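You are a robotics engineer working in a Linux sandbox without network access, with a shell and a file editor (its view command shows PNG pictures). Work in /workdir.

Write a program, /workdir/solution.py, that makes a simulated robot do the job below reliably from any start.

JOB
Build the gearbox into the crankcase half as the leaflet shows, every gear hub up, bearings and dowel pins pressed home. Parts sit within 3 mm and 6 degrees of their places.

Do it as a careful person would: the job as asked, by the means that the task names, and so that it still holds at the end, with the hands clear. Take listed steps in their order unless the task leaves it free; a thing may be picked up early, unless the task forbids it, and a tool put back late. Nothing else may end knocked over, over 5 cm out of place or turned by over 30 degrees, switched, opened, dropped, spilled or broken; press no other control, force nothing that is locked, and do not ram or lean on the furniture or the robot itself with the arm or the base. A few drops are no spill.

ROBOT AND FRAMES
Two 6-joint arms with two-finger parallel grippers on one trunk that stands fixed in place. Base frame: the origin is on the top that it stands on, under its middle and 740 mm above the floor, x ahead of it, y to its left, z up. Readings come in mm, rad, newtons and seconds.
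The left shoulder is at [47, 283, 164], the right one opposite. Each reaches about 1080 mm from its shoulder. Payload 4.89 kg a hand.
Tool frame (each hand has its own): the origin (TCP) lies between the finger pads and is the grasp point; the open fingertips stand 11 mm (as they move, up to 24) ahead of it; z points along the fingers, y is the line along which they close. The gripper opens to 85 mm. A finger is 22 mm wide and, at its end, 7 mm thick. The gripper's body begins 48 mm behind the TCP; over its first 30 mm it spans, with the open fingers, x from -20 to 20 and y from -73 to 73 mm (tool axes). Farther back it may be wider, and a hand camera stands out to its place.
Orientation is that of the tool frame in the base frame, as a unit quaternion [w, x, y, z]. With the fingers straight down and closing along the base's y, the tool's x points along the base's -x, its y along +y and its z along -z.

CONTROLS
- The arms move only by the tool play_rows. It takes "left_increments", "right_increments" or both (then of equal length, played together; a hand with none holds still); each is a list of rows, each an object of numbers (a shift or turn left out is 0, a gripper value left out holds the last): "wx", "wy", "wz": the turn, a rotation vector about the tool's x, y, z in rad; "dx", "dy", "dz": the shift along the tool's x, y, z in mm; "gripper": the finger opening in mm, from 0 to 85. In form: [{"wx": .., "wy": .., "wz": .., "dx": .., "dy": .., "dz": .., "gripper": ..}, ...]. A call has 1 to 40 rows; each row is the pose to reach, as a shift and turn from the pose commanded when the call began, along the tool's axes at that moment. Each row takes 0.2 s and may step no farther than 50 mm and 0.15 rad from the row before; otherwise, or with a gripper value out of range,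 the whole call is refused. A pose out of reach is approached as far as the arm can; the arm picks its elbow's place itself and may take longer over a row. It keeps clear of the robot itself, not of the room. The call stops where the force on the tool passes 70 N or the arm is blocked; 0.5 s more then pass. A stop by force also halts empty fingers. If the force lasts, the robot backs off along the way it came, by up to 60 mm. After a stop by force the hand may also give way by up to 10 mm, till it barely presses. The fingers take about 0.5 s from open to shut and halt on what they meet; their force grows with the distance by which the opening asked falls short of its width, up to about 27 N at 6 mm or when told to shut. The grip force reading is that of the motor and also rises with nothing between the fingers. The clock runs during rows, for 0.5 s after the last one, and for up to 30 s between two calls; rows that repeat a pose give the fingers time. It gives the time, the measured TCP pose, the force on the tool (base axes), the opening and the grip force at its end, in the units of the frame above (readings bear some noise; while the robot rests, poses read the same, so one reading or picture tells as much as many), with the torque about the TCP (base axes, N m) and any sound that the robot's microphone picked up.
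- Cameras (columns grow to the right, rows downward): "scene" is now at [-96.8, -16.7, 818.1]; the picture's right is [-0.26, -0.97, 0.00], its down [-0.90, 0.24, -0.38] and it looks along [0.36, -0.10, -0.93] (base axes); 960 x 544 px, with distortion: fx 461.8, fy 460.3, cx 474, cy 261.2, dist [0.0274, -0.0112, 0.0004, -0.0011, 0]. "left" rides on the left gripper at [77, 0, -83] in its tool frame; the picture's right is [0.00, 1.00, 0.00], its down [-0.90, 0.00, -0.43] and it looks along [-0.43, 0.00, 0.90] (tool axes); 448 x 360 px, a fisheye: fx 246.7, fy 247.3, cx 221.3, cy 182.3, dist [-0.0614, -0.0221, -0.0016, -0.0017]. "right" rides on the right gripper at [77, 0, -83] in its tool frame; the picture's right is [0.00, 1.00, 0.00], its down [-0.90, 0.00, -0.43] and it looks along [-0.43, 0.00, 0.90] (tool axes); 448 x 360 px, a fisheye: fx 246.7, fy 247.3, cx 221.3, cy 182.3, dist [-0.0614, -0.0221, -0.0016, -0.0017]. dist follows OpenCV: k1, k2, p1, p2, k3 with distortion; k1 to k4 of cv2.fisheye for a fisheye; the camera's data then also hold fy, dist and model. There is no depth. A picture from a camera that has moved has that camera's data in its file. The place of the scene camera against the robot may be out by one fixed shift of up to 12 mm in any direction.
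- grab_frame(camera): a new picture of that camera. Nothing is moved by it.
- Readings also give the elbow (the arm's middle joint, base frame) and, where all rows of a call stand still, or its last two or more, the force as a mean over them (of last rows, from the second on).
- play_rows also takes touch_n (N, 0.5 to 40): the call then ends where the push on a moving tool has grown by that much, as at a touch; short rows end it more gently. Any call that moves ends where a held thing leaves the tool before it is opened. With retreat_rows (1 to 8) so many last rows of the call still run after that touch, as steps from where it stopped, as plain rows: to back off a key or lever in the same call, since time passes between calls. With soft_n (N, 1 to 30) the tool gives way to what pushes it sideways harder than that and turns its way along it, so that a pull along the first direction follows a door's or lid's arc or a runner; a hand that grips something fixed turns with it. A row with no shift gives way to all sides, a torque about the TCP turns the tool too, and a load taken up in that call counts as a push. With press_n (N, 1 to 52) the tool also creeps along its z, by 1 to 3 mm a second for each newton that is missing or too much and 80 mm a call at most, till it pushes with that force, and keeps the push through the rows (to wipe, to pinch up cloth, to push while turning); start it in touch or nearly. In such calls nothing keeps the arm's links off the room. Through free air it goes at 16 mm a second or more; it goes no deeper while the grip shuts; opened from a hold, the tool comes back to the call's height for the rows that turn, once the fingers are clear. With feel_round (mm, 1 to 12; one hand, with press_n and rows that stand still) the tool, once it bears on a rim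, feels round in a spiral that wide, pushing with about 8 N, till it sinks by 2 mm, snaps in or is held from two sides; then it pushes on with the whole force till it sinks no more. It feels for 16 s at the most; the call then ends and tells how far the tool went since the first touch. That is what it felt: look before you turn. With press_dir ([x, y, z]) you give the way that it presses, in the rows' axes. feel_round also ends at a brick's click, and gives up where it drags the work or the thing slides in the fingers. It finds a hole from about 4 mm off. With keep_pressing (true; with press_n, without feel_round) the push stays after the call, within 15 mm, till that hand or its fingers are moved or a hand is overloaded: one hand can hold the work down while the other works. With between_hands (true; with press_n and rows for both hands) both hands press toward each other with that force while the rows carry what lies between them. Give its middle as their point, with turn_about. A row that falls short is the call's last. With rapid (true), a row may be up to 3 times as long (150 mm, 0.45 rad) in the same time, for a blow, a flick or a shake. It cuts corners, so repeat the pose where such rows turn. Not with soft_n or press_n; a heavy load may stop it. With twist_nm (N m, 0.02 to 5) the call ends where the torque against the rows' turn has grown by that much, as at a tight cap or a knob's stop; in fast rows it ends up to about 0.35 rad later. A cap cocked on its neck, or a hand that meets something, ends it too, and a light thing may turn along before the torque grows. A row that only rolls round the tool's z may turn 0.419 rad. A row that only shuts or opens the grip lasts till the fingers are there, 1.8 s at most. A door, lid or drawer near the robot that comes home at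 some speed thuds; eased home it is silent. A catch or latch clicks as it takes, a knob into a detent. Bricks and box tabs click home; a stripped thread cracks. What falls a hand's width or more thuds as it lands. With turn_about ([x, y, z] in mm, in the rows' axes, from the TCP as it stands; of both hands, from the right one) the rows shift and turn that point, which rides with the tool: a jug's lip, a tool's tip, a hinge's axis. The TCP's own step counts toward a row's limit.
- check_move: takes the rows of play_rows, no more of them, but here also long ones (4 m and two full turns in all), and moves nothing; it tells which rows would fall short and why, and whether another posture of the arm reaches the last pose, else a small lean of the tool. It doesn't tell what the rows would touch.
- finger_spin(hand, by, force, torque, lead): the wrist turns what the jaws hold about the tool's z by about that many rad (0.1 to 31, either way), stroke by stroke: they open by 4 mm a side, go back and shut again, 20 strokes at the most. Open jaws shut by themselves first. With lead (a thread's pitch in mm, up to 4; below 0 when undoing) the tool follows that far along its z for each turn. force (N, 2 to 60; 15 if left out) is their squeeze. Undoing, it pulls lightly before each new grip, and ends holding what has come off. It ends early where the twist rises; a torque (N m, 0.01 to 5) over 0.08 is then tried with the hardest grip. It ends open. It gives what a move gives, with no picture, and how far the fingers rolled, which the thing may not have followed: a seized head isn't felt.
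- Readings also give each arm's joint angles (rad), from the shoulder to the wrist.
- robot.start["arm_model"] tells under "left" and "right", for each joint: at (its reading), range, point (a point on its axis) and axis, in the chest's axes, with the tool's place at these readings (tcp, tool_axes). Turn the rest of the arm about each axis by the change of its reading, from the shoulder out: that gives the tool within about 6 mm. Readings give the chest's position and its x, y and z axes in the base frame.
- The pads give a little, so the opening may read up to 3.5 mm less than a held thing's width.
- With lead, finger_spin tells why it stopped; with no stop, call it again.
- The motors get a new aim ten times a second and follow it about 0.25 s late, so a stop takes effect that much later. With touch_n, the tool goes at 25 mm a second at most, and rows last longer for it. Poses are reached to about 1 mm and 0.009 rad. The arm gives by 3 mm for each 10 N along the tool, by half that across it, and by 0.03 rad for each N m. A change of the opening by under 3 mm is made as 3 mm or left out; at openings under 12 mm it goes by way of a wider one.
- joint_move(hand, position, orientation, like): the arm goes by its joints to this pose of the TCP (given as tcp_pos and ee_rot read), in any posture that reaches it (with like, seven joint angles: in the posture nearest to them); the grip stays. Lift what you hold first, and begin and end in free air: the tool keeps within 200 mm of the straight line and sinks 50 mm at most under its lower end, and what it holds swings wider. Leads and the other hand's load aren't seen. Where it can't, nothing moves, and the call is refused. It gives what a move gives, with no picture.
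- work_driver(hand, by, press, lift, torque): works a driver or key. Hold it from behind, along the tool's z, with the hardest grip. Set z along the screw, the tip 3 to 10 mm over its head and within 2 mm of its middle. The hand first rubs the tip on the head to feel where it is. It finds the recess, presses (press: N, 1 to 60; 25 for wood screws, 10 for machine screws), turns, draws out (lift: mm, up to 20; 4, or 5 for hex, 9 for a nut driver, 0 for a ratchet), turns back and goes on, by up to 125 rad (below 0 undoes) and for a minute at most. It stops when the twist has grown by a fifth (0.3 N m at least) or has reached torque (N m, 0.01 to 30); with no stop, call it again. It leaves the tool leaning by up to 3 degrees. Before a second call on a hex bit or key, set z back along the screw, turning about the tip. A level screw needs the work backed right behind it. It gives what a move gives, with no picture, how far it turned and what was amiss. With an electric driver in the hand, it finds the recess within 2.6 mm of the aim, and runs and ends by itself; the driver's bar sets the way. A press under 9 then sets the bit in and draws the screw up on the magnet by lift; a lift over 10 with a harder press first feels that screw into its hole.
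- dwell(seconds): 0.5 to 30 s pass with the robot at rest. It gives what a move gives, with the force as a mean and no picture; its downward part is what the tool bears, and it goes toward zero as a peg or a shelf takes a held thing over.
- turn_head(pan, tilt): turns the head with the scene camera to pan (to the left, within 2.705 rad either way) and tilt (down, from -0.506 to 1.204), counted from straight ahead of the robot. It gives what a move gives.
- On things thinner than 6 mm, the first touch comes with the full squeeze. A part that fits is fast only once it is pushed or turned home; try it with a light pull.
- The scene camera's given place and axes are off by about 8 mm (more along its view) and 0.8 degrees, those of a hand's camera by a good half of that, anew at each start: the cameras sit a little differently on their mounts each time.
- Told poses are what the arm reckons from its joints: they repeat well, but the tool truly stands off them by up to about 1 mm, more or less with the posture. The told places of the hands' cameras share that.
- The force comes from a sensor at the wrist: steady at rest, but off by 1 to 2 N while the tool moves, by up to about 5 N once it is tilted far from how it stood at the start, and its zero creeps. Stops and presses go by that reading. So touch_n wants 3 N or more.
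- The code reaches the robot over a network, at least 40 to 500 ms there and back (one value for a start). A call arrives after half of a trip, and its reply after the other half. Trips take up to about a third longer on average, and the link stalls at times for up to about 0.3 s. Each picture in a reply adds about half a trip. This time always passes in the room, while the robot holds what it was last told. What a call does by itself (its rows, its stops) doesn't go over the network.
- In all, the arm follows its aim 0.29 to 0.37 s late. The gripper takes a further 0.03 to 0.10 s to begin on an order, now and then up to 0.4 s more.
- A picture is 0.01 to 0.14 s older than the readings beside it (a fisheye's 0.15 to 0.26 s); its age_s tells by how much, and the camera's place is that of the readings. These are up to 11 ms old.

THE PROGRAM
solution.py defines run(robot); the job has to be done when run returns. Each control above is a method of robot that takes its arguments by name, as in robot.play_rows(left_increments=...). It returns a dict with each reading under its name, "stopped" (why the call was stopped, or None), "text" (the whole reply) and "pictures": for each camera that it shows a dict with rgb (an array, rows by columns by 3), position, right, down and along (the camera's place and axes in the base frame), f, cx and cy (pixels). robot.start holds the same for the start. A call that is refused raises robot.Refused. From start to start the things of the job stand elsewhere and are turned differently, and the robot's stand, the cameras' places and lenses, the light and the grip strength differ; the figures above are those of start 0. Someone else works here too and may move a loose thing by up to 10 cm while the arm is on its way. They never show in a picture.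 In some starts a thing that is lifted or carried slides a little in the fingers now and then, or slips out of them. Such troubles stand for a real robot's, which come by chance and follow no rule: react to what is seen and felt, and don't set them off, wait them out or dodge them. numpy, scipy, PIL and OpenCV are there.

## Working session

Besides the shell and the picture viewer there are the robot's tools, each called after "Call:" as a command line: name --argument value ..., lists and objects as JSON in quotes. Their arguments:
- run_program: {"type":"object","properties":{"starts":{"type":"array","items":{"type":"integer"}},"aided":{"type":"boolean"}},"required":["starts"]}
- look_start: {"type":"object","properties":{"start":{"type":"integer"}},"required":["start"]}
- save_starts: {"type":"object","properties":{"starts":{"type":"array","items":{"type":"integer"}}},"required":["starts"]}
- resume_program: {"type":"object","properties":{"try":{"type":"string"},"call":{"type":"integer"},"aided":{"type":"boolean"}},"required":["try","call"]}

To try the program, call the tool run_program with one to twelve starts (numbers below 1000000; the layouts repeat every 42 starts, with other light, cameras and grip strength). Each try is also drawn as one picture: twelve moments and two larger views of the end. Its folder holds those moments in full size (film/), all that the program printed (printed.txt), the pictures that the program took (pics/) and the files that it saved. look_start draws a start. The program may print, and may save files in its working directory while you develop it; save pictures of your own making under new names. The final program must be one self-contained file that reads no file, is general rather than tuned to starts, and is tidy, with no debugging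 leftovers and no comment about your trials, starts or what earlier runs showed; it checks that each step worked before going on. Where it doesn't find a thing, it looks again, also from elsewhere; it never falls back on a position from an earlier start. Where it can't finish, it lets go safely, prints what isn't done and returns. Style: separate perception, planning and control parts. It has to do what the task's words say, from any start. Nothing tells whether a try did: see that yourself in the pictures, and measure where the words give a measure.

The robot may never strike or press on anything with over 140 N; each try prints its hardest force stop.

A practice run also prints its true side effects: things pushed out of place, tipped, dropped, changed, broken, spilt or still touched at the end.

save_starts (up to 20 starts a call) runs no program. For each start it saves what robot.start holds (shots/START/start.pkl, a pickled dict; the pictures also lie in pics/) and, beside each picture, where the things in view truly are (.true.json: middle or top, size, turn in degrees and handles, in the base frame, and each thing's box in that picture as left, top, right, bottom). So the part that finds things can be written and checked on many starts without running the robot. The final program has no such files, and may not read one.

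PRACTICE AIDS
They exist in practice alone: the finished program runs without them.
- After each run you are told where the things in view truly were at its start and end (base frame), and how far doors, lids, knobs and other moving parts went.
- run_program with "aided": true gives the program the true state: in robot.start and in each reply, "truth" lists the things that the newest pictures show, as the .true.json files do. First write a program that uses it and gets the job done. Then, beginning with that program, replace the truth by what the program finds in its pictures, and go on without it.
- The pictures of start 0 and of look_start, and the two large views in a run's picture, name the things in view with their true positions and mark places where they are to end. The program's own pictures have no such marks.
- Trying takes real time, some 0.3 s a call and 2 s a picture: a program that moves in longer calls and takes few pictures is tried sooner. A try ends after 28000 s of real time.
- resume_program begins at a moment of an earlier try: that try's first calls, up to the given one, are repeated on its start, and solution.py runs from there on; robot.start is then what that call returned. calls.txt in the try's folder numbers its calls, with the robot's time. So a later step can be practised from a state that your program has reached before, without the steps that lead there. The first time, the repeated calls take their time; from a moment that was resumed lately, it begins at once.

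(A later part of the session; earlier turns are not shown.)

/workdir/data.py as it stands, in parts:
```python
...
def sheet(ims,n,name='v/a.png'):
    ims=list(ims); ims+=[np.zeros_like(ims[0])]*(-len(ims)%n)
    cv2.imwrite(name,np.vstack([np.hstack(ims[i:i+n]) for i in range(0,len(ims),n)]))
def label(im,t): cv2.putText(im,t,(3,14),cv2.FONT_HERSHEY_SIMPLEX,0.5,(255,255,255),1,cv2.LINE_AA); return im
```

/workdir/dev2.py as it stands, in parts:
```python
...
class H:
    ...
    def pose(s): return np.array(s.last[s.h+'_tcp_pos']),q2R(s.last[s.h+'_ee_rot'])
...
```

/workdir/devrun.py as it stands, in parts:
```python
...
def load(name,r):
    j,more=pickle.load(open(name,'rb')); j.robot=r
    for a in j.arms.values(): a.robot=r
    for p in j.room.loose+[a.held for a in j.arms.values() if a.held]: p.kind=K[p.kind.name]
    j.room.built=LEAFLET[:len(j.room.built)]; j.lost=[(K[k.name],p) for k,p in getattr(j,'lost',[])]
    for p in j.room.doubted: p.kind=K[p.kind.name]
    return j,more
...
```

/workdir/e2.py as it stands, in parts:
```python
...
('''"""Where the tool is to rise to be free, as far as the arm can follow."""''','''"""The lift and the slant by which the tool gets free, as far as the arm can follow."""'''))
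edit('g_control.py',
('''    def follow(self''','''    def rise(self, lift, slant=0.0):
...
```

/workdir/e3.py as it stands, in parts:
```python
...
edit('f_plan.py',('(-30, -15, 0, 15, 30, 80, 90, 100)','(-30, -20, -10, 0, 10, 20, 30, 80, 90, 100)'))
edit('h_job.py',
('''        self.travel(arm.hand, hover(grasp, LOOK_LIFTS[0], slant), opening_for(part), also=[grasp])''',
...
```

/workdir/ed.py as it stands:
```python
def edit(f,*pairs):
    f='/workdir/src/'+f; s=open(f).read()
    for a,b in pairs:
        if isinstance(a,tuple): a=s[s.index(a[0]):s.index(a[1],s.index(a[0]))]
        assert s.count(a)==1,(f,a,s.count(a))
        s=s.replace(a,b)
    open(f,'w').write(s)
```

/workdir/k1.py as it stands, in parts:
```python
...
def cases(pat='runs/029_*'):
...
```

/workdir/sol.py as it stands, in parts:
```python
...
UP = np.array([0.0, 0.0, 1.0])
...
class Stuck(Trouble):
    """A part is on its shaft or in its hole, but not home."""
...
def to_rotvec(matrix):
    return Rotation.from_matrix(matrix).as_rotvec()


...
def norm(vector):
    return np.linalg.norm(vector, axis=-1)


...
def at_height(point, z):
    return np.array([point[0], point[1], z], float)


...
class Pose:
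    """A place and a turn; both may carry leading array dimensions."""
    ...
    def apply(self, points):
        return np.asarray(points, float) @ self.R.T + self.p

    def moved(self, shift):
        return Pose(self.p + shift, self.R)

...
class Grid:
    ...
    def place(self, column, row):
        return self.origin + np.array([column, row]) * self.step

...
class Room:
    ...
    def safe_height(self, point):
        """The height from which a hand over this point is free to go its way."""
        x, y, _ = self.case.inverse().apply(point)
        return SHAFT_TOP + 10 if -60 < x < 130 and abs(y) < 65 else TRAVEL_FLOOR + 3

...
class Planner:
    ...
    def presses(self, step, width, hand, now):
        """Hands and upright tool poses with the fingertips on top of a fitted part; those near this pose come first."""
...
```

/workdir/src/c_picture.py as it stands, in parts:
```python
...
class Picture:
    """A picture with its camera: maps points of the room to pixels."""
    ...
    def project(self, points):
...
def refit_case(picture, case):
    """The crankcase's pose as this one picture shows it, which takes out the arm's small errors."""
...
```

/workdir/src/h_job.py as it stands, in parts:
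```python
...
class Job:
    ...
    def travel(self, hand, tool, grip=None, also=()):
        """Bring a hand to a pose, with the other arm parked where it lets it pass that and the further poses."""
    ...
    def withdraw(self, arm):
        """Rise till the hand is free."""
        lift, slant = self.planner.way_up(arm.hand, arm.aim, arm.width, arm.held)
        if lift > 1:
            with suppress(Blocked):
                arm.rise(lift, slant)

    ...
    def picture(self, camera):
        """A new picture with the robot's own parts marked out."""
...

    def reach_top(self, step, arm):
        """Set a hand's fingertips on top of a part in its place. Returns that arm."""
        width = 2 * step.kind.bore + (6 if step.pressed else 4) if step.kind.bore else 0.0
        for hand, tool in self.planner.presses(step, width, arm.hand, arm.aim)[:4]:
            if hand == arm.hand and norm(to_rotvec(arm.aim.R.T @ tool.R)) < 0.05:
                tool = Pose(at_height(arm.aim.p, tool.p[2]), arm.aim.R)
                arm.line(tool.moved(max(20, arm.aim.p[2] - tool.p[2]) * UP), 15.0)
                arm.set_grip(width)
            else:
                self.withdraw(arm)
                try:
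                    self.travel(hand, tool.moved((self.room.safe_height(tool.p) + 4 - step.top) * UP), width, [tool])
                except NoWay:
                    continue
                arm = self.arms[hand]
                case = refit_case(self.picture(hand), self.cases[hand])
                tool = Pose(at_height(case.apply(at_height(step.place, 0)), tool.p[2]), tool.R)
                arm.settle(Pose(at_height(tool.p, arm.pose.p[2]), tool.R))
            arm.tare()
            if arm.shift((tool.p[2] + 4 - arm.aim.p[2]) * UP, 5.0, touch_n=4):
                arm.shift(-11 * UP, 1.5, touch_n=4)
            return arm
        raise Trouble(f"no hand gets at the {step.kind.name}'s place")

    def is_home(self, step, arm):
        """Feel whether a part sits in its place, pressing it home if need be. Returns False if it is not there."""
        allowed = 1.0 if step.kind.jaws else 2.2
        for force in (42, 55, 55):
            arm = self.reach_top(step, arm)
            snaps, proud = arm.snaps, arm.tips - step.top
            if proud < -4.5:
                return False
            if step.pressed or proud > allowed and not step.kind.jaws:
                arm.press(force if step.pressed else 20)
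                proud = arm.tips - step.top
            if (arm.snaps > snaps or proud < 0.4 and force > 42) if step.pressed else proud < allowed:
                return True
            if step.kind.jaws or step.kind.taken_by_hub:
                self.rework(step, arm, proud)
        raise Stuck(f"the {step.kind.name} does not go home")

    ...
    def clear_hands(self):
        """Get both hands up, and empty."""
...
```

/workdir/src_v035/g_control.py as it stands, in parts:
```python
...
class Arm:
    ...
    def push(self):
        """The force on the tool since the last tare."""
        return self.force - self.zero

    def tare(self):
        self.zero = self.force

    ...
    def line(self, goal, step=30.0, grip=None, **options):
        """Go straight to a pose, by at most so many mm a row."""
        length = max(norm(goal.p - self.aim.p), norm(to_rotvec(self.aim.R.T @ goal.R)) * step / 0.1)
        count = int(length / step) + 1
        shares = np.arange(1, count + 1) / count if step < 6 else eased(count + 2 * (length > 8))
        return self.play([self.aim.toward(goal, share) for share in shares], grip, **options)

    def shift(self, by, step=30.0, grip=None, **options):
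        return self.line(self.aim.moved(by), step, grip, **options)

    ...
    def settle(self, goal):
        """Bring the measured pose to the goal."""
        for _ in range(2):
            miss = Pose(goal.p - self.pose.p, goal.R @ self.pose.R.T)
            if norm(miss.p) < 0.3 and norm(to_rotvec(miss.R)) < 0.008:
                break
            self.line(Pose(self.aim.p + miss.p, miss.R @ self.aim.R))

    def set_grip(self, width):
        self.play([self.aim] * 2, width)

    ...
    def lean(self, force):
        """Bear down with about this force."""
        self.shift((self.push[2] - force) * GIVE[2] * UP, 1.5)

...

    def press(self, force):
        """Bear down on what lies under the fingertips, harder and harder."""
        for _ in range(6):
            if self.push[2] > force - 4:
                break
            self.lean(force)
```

```bash
cd /workdir; grep -h "trying again\|Stopped\|built\|!!" runs/036_start1*/log.txt | grep -v "left the tool" | cut -c1-200; sed -n '/^dowel pin/,$p' runs/036_start136/log.txt | cut -c1-130 | tail -48; cat runs/035_start136/calls.txt | sed -n '470,545p' | awk '{printf "%s:%s%s ", $1,$2,substr($4,1,1)}'; ls runs/035_start136/pics | grep png | tr '\n' ' ' | cut -c 700-1700
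```

```text
the large ball bearing is not where it was; trying again
the dowel pin lies otherwise than thought; trying again
The gearbox is built.
      [426] l n3 [213.5, 365.7, 104.7] F [3.0, 1.1, 0.0] w 28.1 t 787.3  !!SHORT row 2 (row 2: the arm would meet the robot's body; short by 7.0 mm and 0.07 rad) 
the left arm has no way there; trying again
the dowel pin is not where it was; trying again
      [445] l n20 [199.3, 396.8, 135.7] F [1.9, 0.2, 0.8] w 28.4 t 836.7  !!SHORT row 13 (row 13: the arm would meet the robot's body; short by 8.0 mm and 0.14 rad) 
The gearbox is built.
      [488] l n2 [215.0, 5.8, 30.5] F [-0.6, 0.5, 0.6] w 19.6 t 963.9  
      [489] l n6 [213.9, 6.5, 101.5] F [-0.3, 0.4, 0.1] w 19.6 t 965.9  
dowel pin: right fit cost 1.8 at [203.6 -12.2  10. ] drop 0.0 tilt 0 cpu 0 t 965.9
      [490] l n20 [152.9, 217.1, 592.7] F [0.0, 0.2, -0.1] w 19.6 t 971.1  
      [491] r n21 [194.3, -21.4, 134.2] F [-0.4, -0.5, 0.3] w 20.0 t 976.1  
      [492] r n2 [202.7, -12.7, 111.7] F [0.1, -0.9, 0.7] w 20.0 t 977.3  
      [493] pic right #64
      [494] r n5 [204.9, -12.2, 68.7] F [0.0, -0.6, 0.5] w 20.0 t 979.2  
      [495] pic right #65
      [496] r n1 [206.4, -11.5, 70.0] F [-0.5, -0.6, 0.2] w 20.0 t 980.4  
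      [497] r n1 [206.1, -12.5, 70.0] F [0.0, -0.5, 0.3] w 20.0 t 981.3  
   found 0.96 None None grasp z 37.5 n 2
      [498] r n6t4 [205.0, -11.9, 41.6] F [0.2, -0.5, 0.4] w 20.0 t 983.2  
      [499] r n3t3 [205.2, -11.9, 37.1] F [0.0, -0.6, 0.4] w 20.0 t 984.5  
      [500] r n2 [205.1, -11.9, 37.2] F [-0.2, -0.4, 0.7] w 10.0 t 985.8  
      [501] r n4 [206.0, -13.1, 69.2] F [-0.2, -0.5, -0.3] w 10.0 t 987.3  
      [502] r n24 [204.8, -284.4, 97.7] F [0.1, -0.5, -0.1] w 10.0 t 993.5  
      [503] r n2t6 [205.5, -284.0, 90.4] F [-0.2, -0.3, 0.6] w 10.0 t 994.6  
      [504] pic right #66
      [505] r n1 [206.5, -283.7, 90.2] F [-0.6, -0.6, 0.1] w 10.0 t 995.7  
      [506] r n1 [205.9, -283.5, 90.3] F [-0.1, -0.7, 0.4] w 10.0 t 996.6  
   inhand None None None
      [507] r n5t10 [205.1, -283.1, 83.4] F [-0.4, 0.0, 0.5] w 10.0 t 998.5 TOUCH 
      [508] r n2 [205.3, -283.1, 83.4] F [-5.3, 0.6, 7.3] w 10.0 t 999.6  
      [509] r n1 [204.3, -282.6, 81.4] F [-0.2, -0.5, 0.4] w 10.0 t 1000.5  
      [510] r n1t10 [204.2, -282.6, 81.5] F [0.0, -0.6, 0.4] w 10.0 t 1001.4  
      [511] r n3t8 [204.6, -282.7, 78.3] F [-1.2, -0.5, 6.6] w 10.0 t 1002.7  
      [512] r n2 [205.0, -282.9, 78.2] F [-2.8, -1.0, 12.2] w 10.0 t 1003.8  
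      [513] r n3 [204.9, -283.0, 78.4] F [-0.1, -0.3, 1.3] w 10.0 t 1005.1  
      [514] r n2 [204.9, -283.0, 78.4] F [-0.2, -0.4, 0.5] w 18.4 t 1006.5  
   lowered in 8 calls
      [515] r n4 [204.6, -282.8, 104.2] F [0.1, -0.7, 0.0] w 18.4 t 1008.0  
      [516] r n2 [204.5, -282.8, 104.1] F [0.0, -0.6, -0.3] w 0.0 t 1009.4  
      [517] r n4t4 [204.6, -282.7, 88.4] F [0.0, -0.5, 0.4] w 0.0 t 1010.9  
      [518] r n8t4 [204.6, -282.6, 85.1] F [0.1, -0.7, 1.1] w 0.0 t 1012.5 TOUCH 
   proud 0.9 [ 0.1 -0.1  1.4]
      [519] r n9 [205.3, -282.8, 83.7] F [-8.2, 0.6, 32.0] w 0.0 t 1015.0  snap
      [520] r n2 [205.5, -282.7, 83.6] F [-6.9, -0.6, 36.7] w 0.0 t 1016.1  
      [521] r n2 [205.7, -282.8, 83.6] F [-6.4, -0.6, 36.7] w 0.0 t 1017.2  
      [522] r n2 [205.9, -282.9, 83.5] F [-5.3, -0.7, 36.3] w 0.0 t 1018.4  
      [523] r n2 [206.1, -283.0, 83.5] F [-4.7, -0.8, 36.2] w 0.0 t 1019.5  
      [524] r n2 [206.3, -283.0, 83.5] F [-4.2, -0.7, 35.9] w 0.0 t 1020.6  
      [525] r n4 [204.1, -283.1, 106.8] F [-0.2, -0.2, -0.5] w 0.0 t 1022.2  
dumped job_15.pkl after call 525 t 1022.2 cpu 109
      [526] l n3 [153.0, 217.0, 592.6] F [0.0, 0.1, -0.4] w 19.6 t 1023.5  
      [527] r n20 [240.2, -286.3, 599.5] F [0.0, -0.9, -0.3] w 0.0 t 1028.3  
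The gearbox is built.
      [528] pic scene #67
470:936.0g 471:937.1p 472:938.0p 473:939.9p 474:941.9p 475:942.8p 476:944.1p 477:945.7p 478:948.5p 479:950.5p 480:952.8p 481:953.7p 482:955.0p 483:957.0p 484:965.9p 485:969.5p 486:969.6g 487:971.6p 488:971.7g 489:972.8p 490:973.7p 491:975.6p 492:977.5p 493:978.4p 494:979.9p 495:981.5p 496:987.8p 497:989.8p 498:991.7p 499:992.6p 500:993.9p 501:995.9p 502:1001.3p 503:1006.3p 504:1007.4p 505:1007.5g 506:1009.3p 507:1009.4g 508:1010.5p 509:1011.4p 510:1013.4p 511:1014.7p 512:1016.0p 513:1017.5p 514:1023.6p 515:1024.7p 516:1024.8g 517:1025.8p 518:1026.7p 519:1028.4p 520:1029.3p 521:1030.3p 522:1031.2p 523:1032.5p 524:1033.6p 525:1034.9p 526:1036.2p 527:1037.8p 528:1039.1p 529:1040.7p 530:1042.2p 531:1044.7p 532:1046.0p 533:1047.4p 534:1048.7p 535:1050.0p 536:1054.8p 537:1054.9g 538:1059.8p 539:1059.9g 540:1063.2p 541:1063.3g 542:1068.8p 543:1072.1p 544:1072.2g 545:1076.4p ht.png 431_right.png 459_right.png 461_right.png 464_right.png 466_right.png 483_left.png 485_left.png 496_left.png 508_right.png 517_right.png 519_right.png 536_left.png 538_left.png 556_right.png 558_right.png 567_right.png 589_scene.png 591_left.png 593_left.png 596_right.png 598_right.png 602_right.png 604_right.png 606_right.png 609_right.png 612_right.png 614_left.png 617_right.png 619_right.png 621_right.png 626_right.png 628_right.png 630_right.png 632_right.png 634_right.png 637_left.png 640_left.png 642_left.png 644_left.png 646_left.png 649_scene.png 652_right.png 654_right.png 656_right.png 658_right.png 660_right.png 662_right.png 664_right.png 666_right.png 668_right.png 673_right.png 675_right.png 677_right.png 680_right.png 684_right.png 687_right.png 692_left.png 695_left.png 697_left.png 699_left.png 701_right.png 703_right.png 705_right.png 707_right.png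 709_right.png 
```

```bash
cd /workdir && cat > e1.py <<'E'
from ed import edit
edit('g_control.py',(("    def press(self, force):","            self.lean(force)\n"),"""    def press(self, force):
        \"\"\"Bear down on what lies under the fingertips, till it is with this force or the arm can do no more.\"\"\"
        snaps = self.snaps
        with suppress(Blocked):
            for _ in range(6):
                before = self.push[2]
                self.lean(force)
                if self.push[2] > force - 4 or self.snaps > snaps and self.push[2] < before + 2:
                    break
@@"""),("@@            self.lean(force)\n",""))
edit('h_job.py',(("    def reach_top(self, step, arm):","    def is_home"),'''    def over_top(self, step, arm, hand, tool, width):
        """Bring a hand over the pose from which it feels for a fitted part. Returns the height of that pose."""
        if hand == arm.hand and norm(to_rotvec(arm.aim.R.T @ tool.R)) < 0.05:
            arm.line(Pose(at_height(arm.aim.p, max(tool.p[2] + 20, arm.aim.p[2])), arm.aim.R), 15.0)
            return arm.set_grip(width)
        self.withdraw(arm)
        self.travel(hand, tool.moved((self.room.safe_height(tool.p) + 4 - step.top) * UP), width, [tool])
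        arm = self.arms[hand]
        case = refit_case(self.picture(hand), self.cases[hand])
        arm.settle(Pose(at_height(case.apply(at_height(step.place, 0)), arm.pose.p[2]), tool.R))

    def reach_top(self, step, arm):
        """Set a hand's fingertips on top of a part in its place. Returns that arm."""
        width = 2 * step.kind.bore + (6 if step.pressed else 4) if step.kind.bore else 0.0
        choices = self.planner.presses(step, width, arm.hand, arm.aim)
        for hand, tool in choices[:3] + choices[3::6]:
            try:
                self.over_top(step, arm, hand, tool, width)
                arm = self.arms[hand]
                arm.tare()
                if arm.shift((tool.p[2] + 4 - arm.aim.p[2]) * UP, 5.0, touch_n=4):
                    arm.shift(-11 * UP, 1.5, touch_n=4)
                return arm
            except (NoWay, Blocked):
                self.clear_hands()
        raise Stuck(f"no hand gets at the {step.kind.name} in its place")

'''),('''Bring a hand over the pose from which it feels for a fitted part. Returns the height of that pose.''','''Bring a hand over this pose on a fitted part, given the arm that was there last.'''))
E
python e1.py && python build.py && python lint.py; sed -n '/def press(/,$p' src/g_control.py
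cat > endview.py <<'E'
"the crankcase in the last film frame (enlarged) beside the hand's last picture"
import sys,glob,json,cv2,numpy as np
from devrun import *
from data import sheet,label
C=pickle.load(open('cases.pkl','rb')); ims=[]
for run in sys.argv[1:]:
    d='runs/'+run; s=int(run.split('start')[1])%42
    f=sorted(glob.glob(d+'/pics/*.png'),key=lambda f:int(f.split('/')[-1].split('_')[0])); f=[x for x in f if 'scene' not in x]
    a=cv2.imread(f[-1]); a=(255*(a/255)**0.7).astype(np.uint8)
    e=cv2.imread(sorted(glob.glob(d+'/film/*.png'))[-1])
    cam=json.load(open(d+'/pics/000_scene.json')); cam['rgb']=e; u=Picture(cam).project(np.r_[C[s][0][:2]+[20,0],55]).astype(int)
    e=(255*(e/255)**0.7).astype(np.uint8)
    c=cv2.resize(e[u[1]-55:u[1]+55,u[0]-68:u[0]+69],(448,360),interpolation=cv2.INTER_CUBIC)
    ims+=[label(c,run),a]
sheet(ims,4)
E
python endview.py 035_start137 035_start138 035_start139 035_start142 035_start144 035_start145
```

```text
unused def run
    def press(self, force):
        """Bear down on what lies under the fingertips, till it is with this force or the arm can do no more."""
        snaps = self.snaps
        with suppress(Blocked):
            for _ in range(6):
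                before = self.push[2]
                self.lean(force)
                if self.push[2] > force - 4 or self.snaps > snaps and self.push[2] < before + 2:
                    break
```

View /workdir/v/a.png

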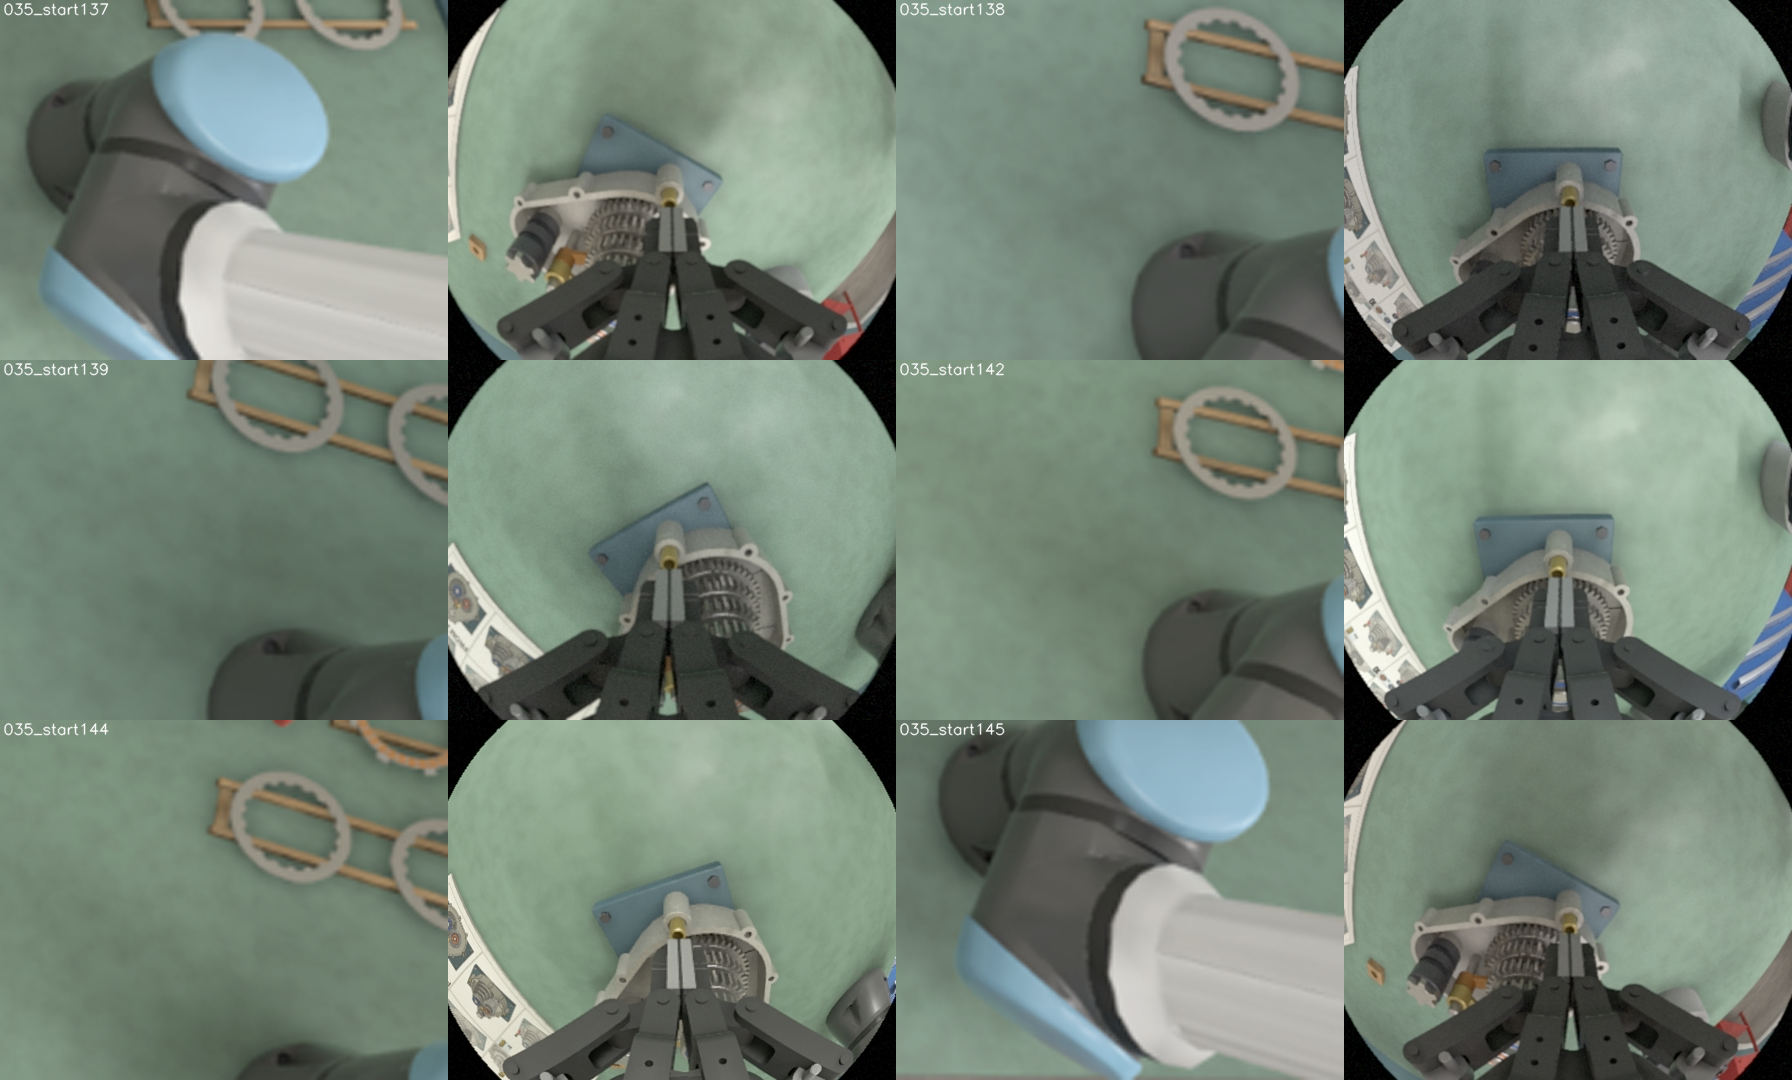

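```bash
cd /workdir && python - <<'E'
import cv2; print(cv2.imread('runs/035_start138/film/11_884s.png').shape)
E
sed -i "s#    e=cv2.imread(sorted(glob.glob(d+'/film/\*.png'))\[-1\])#    e=cv2.resize(cv2.imread(sorted(glob.glob(d+'/film/*.png'))[-1]),(960,544),interpolation=cv2.INTER_CUBIC)#; s#ims+=\[label(c,run),a\]#ims+=[label(c,run)]#; s#sheet(ims,4)#sheet(ims,3)#" endview.py; python endview.py 035_start137 035_start138 035_start139 035_start142 035_start144 035_start145
```

```text
(400, 640, 3)
```

View /workdir/v/a.png

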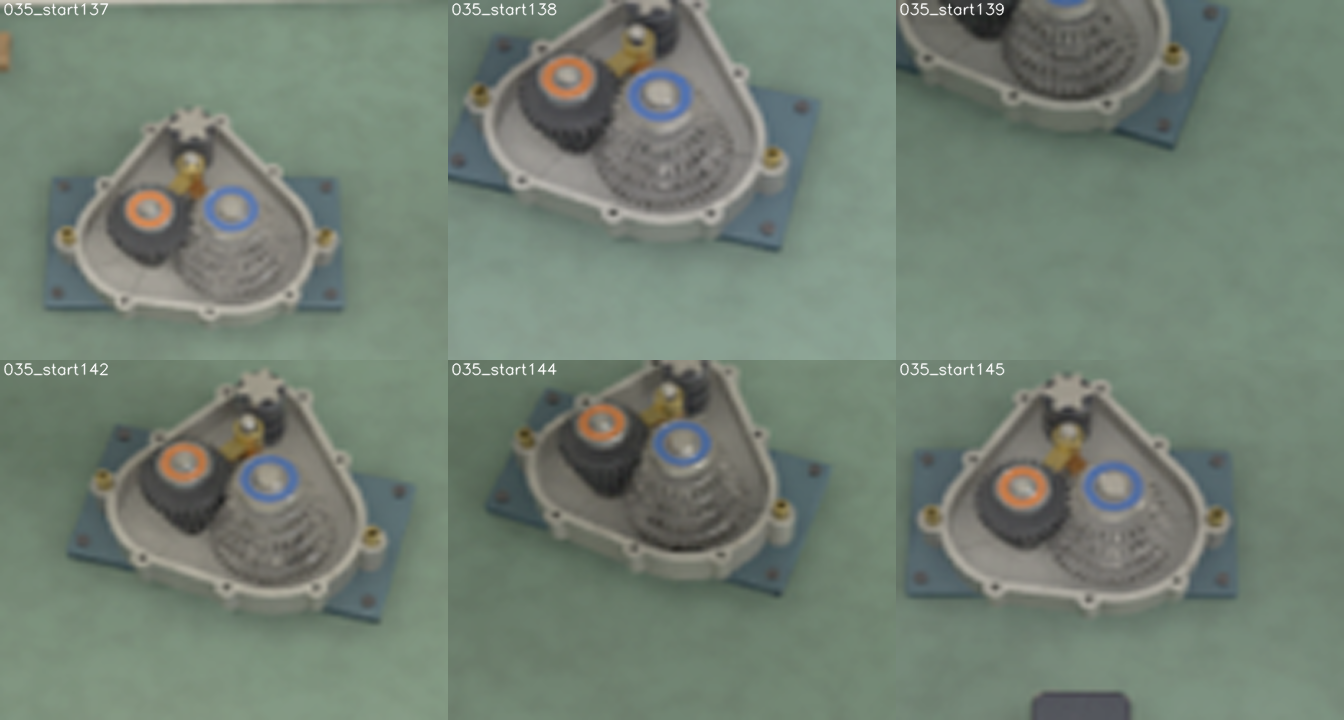

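```bash
cd /workdir && cat > e1.py <<'E'
from ed import edit
edit('h_job.py',("""        if hand == arm.hand and norm(to_rotvec(arm.aim.R.T @ tool.R)) < 0.05:
""","""        if hand == arm.hand and norm((arm.aim.p - tool.p)[:2]) < 10 and norm(to_rotvec(arm.aim.R.T @ tool.R)) < 0.05:
"""))
E
python e1.py && python build.py final && python lint.py
cat > endview.py <<'E'
"the crankcase in the last film frame, enlarged"
import sys,glob,json,cv2,numpy as np
from devrun import *
from data import sheet,label
C=pickle.load(open('cases.pkl','rb')); ims=[]
for run in sys.argv[2:]:
    d=f'runs/{sys.argv[1]}_start{run}'; s=int(run)%42
    e=cv2.resize(cv2.imread(sorted(glob.glob(d+'/film/*.png'))[-1])[18:381],(960,544),interpolation=cv2.INTER_CUBIC)
    cam=json.load(open(d+'/pics/000_scene.json')); cam['rgb']=e; u=Picture(cam).project(np.r_[C[s][0][:2]+[20,0],55]).astype(int)
    b=e.astype(int); m=(b[...,2]>b[...,1]+45)&(b[...,1]>b[...,0]+10)&(b[...,2]>b[...,0]+80); k=np.zeros_like(m); k[max(u[1]-90,0):u[1]+70,u[0]-70:u[0]+40]=1
    bl=cv2.GaussianBlur(np.float32((b[...,0]>b[...,1]+30)&(b[...,0]>b[...,2]+45)),(0,0),5); og=cv2.GaussianBlur(np.float32(m&k),(0,0),5)
    sc=cv2.GaussianBlur(bl,(0,0),12)*cv2.GaussianBlur(og,(0,0),12)
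    if sc.max()>0: u=np.array(np.unravel_index(np.argmax(sc),sc.shape)[::-1])+[0,8]
    e=(255*(e/255)**0.7).astype(np.uint8)
    ims+=[label(cv2.resize(e[u[1]-55:u[1]+55,u[0]-68:u[0]+69],(448,360),interpolation=cv2.INTER_CUBIC),run)]
sheet(ims,4)
E
python endview.py 035 139 137 138 144
```

```text
unused def run
```

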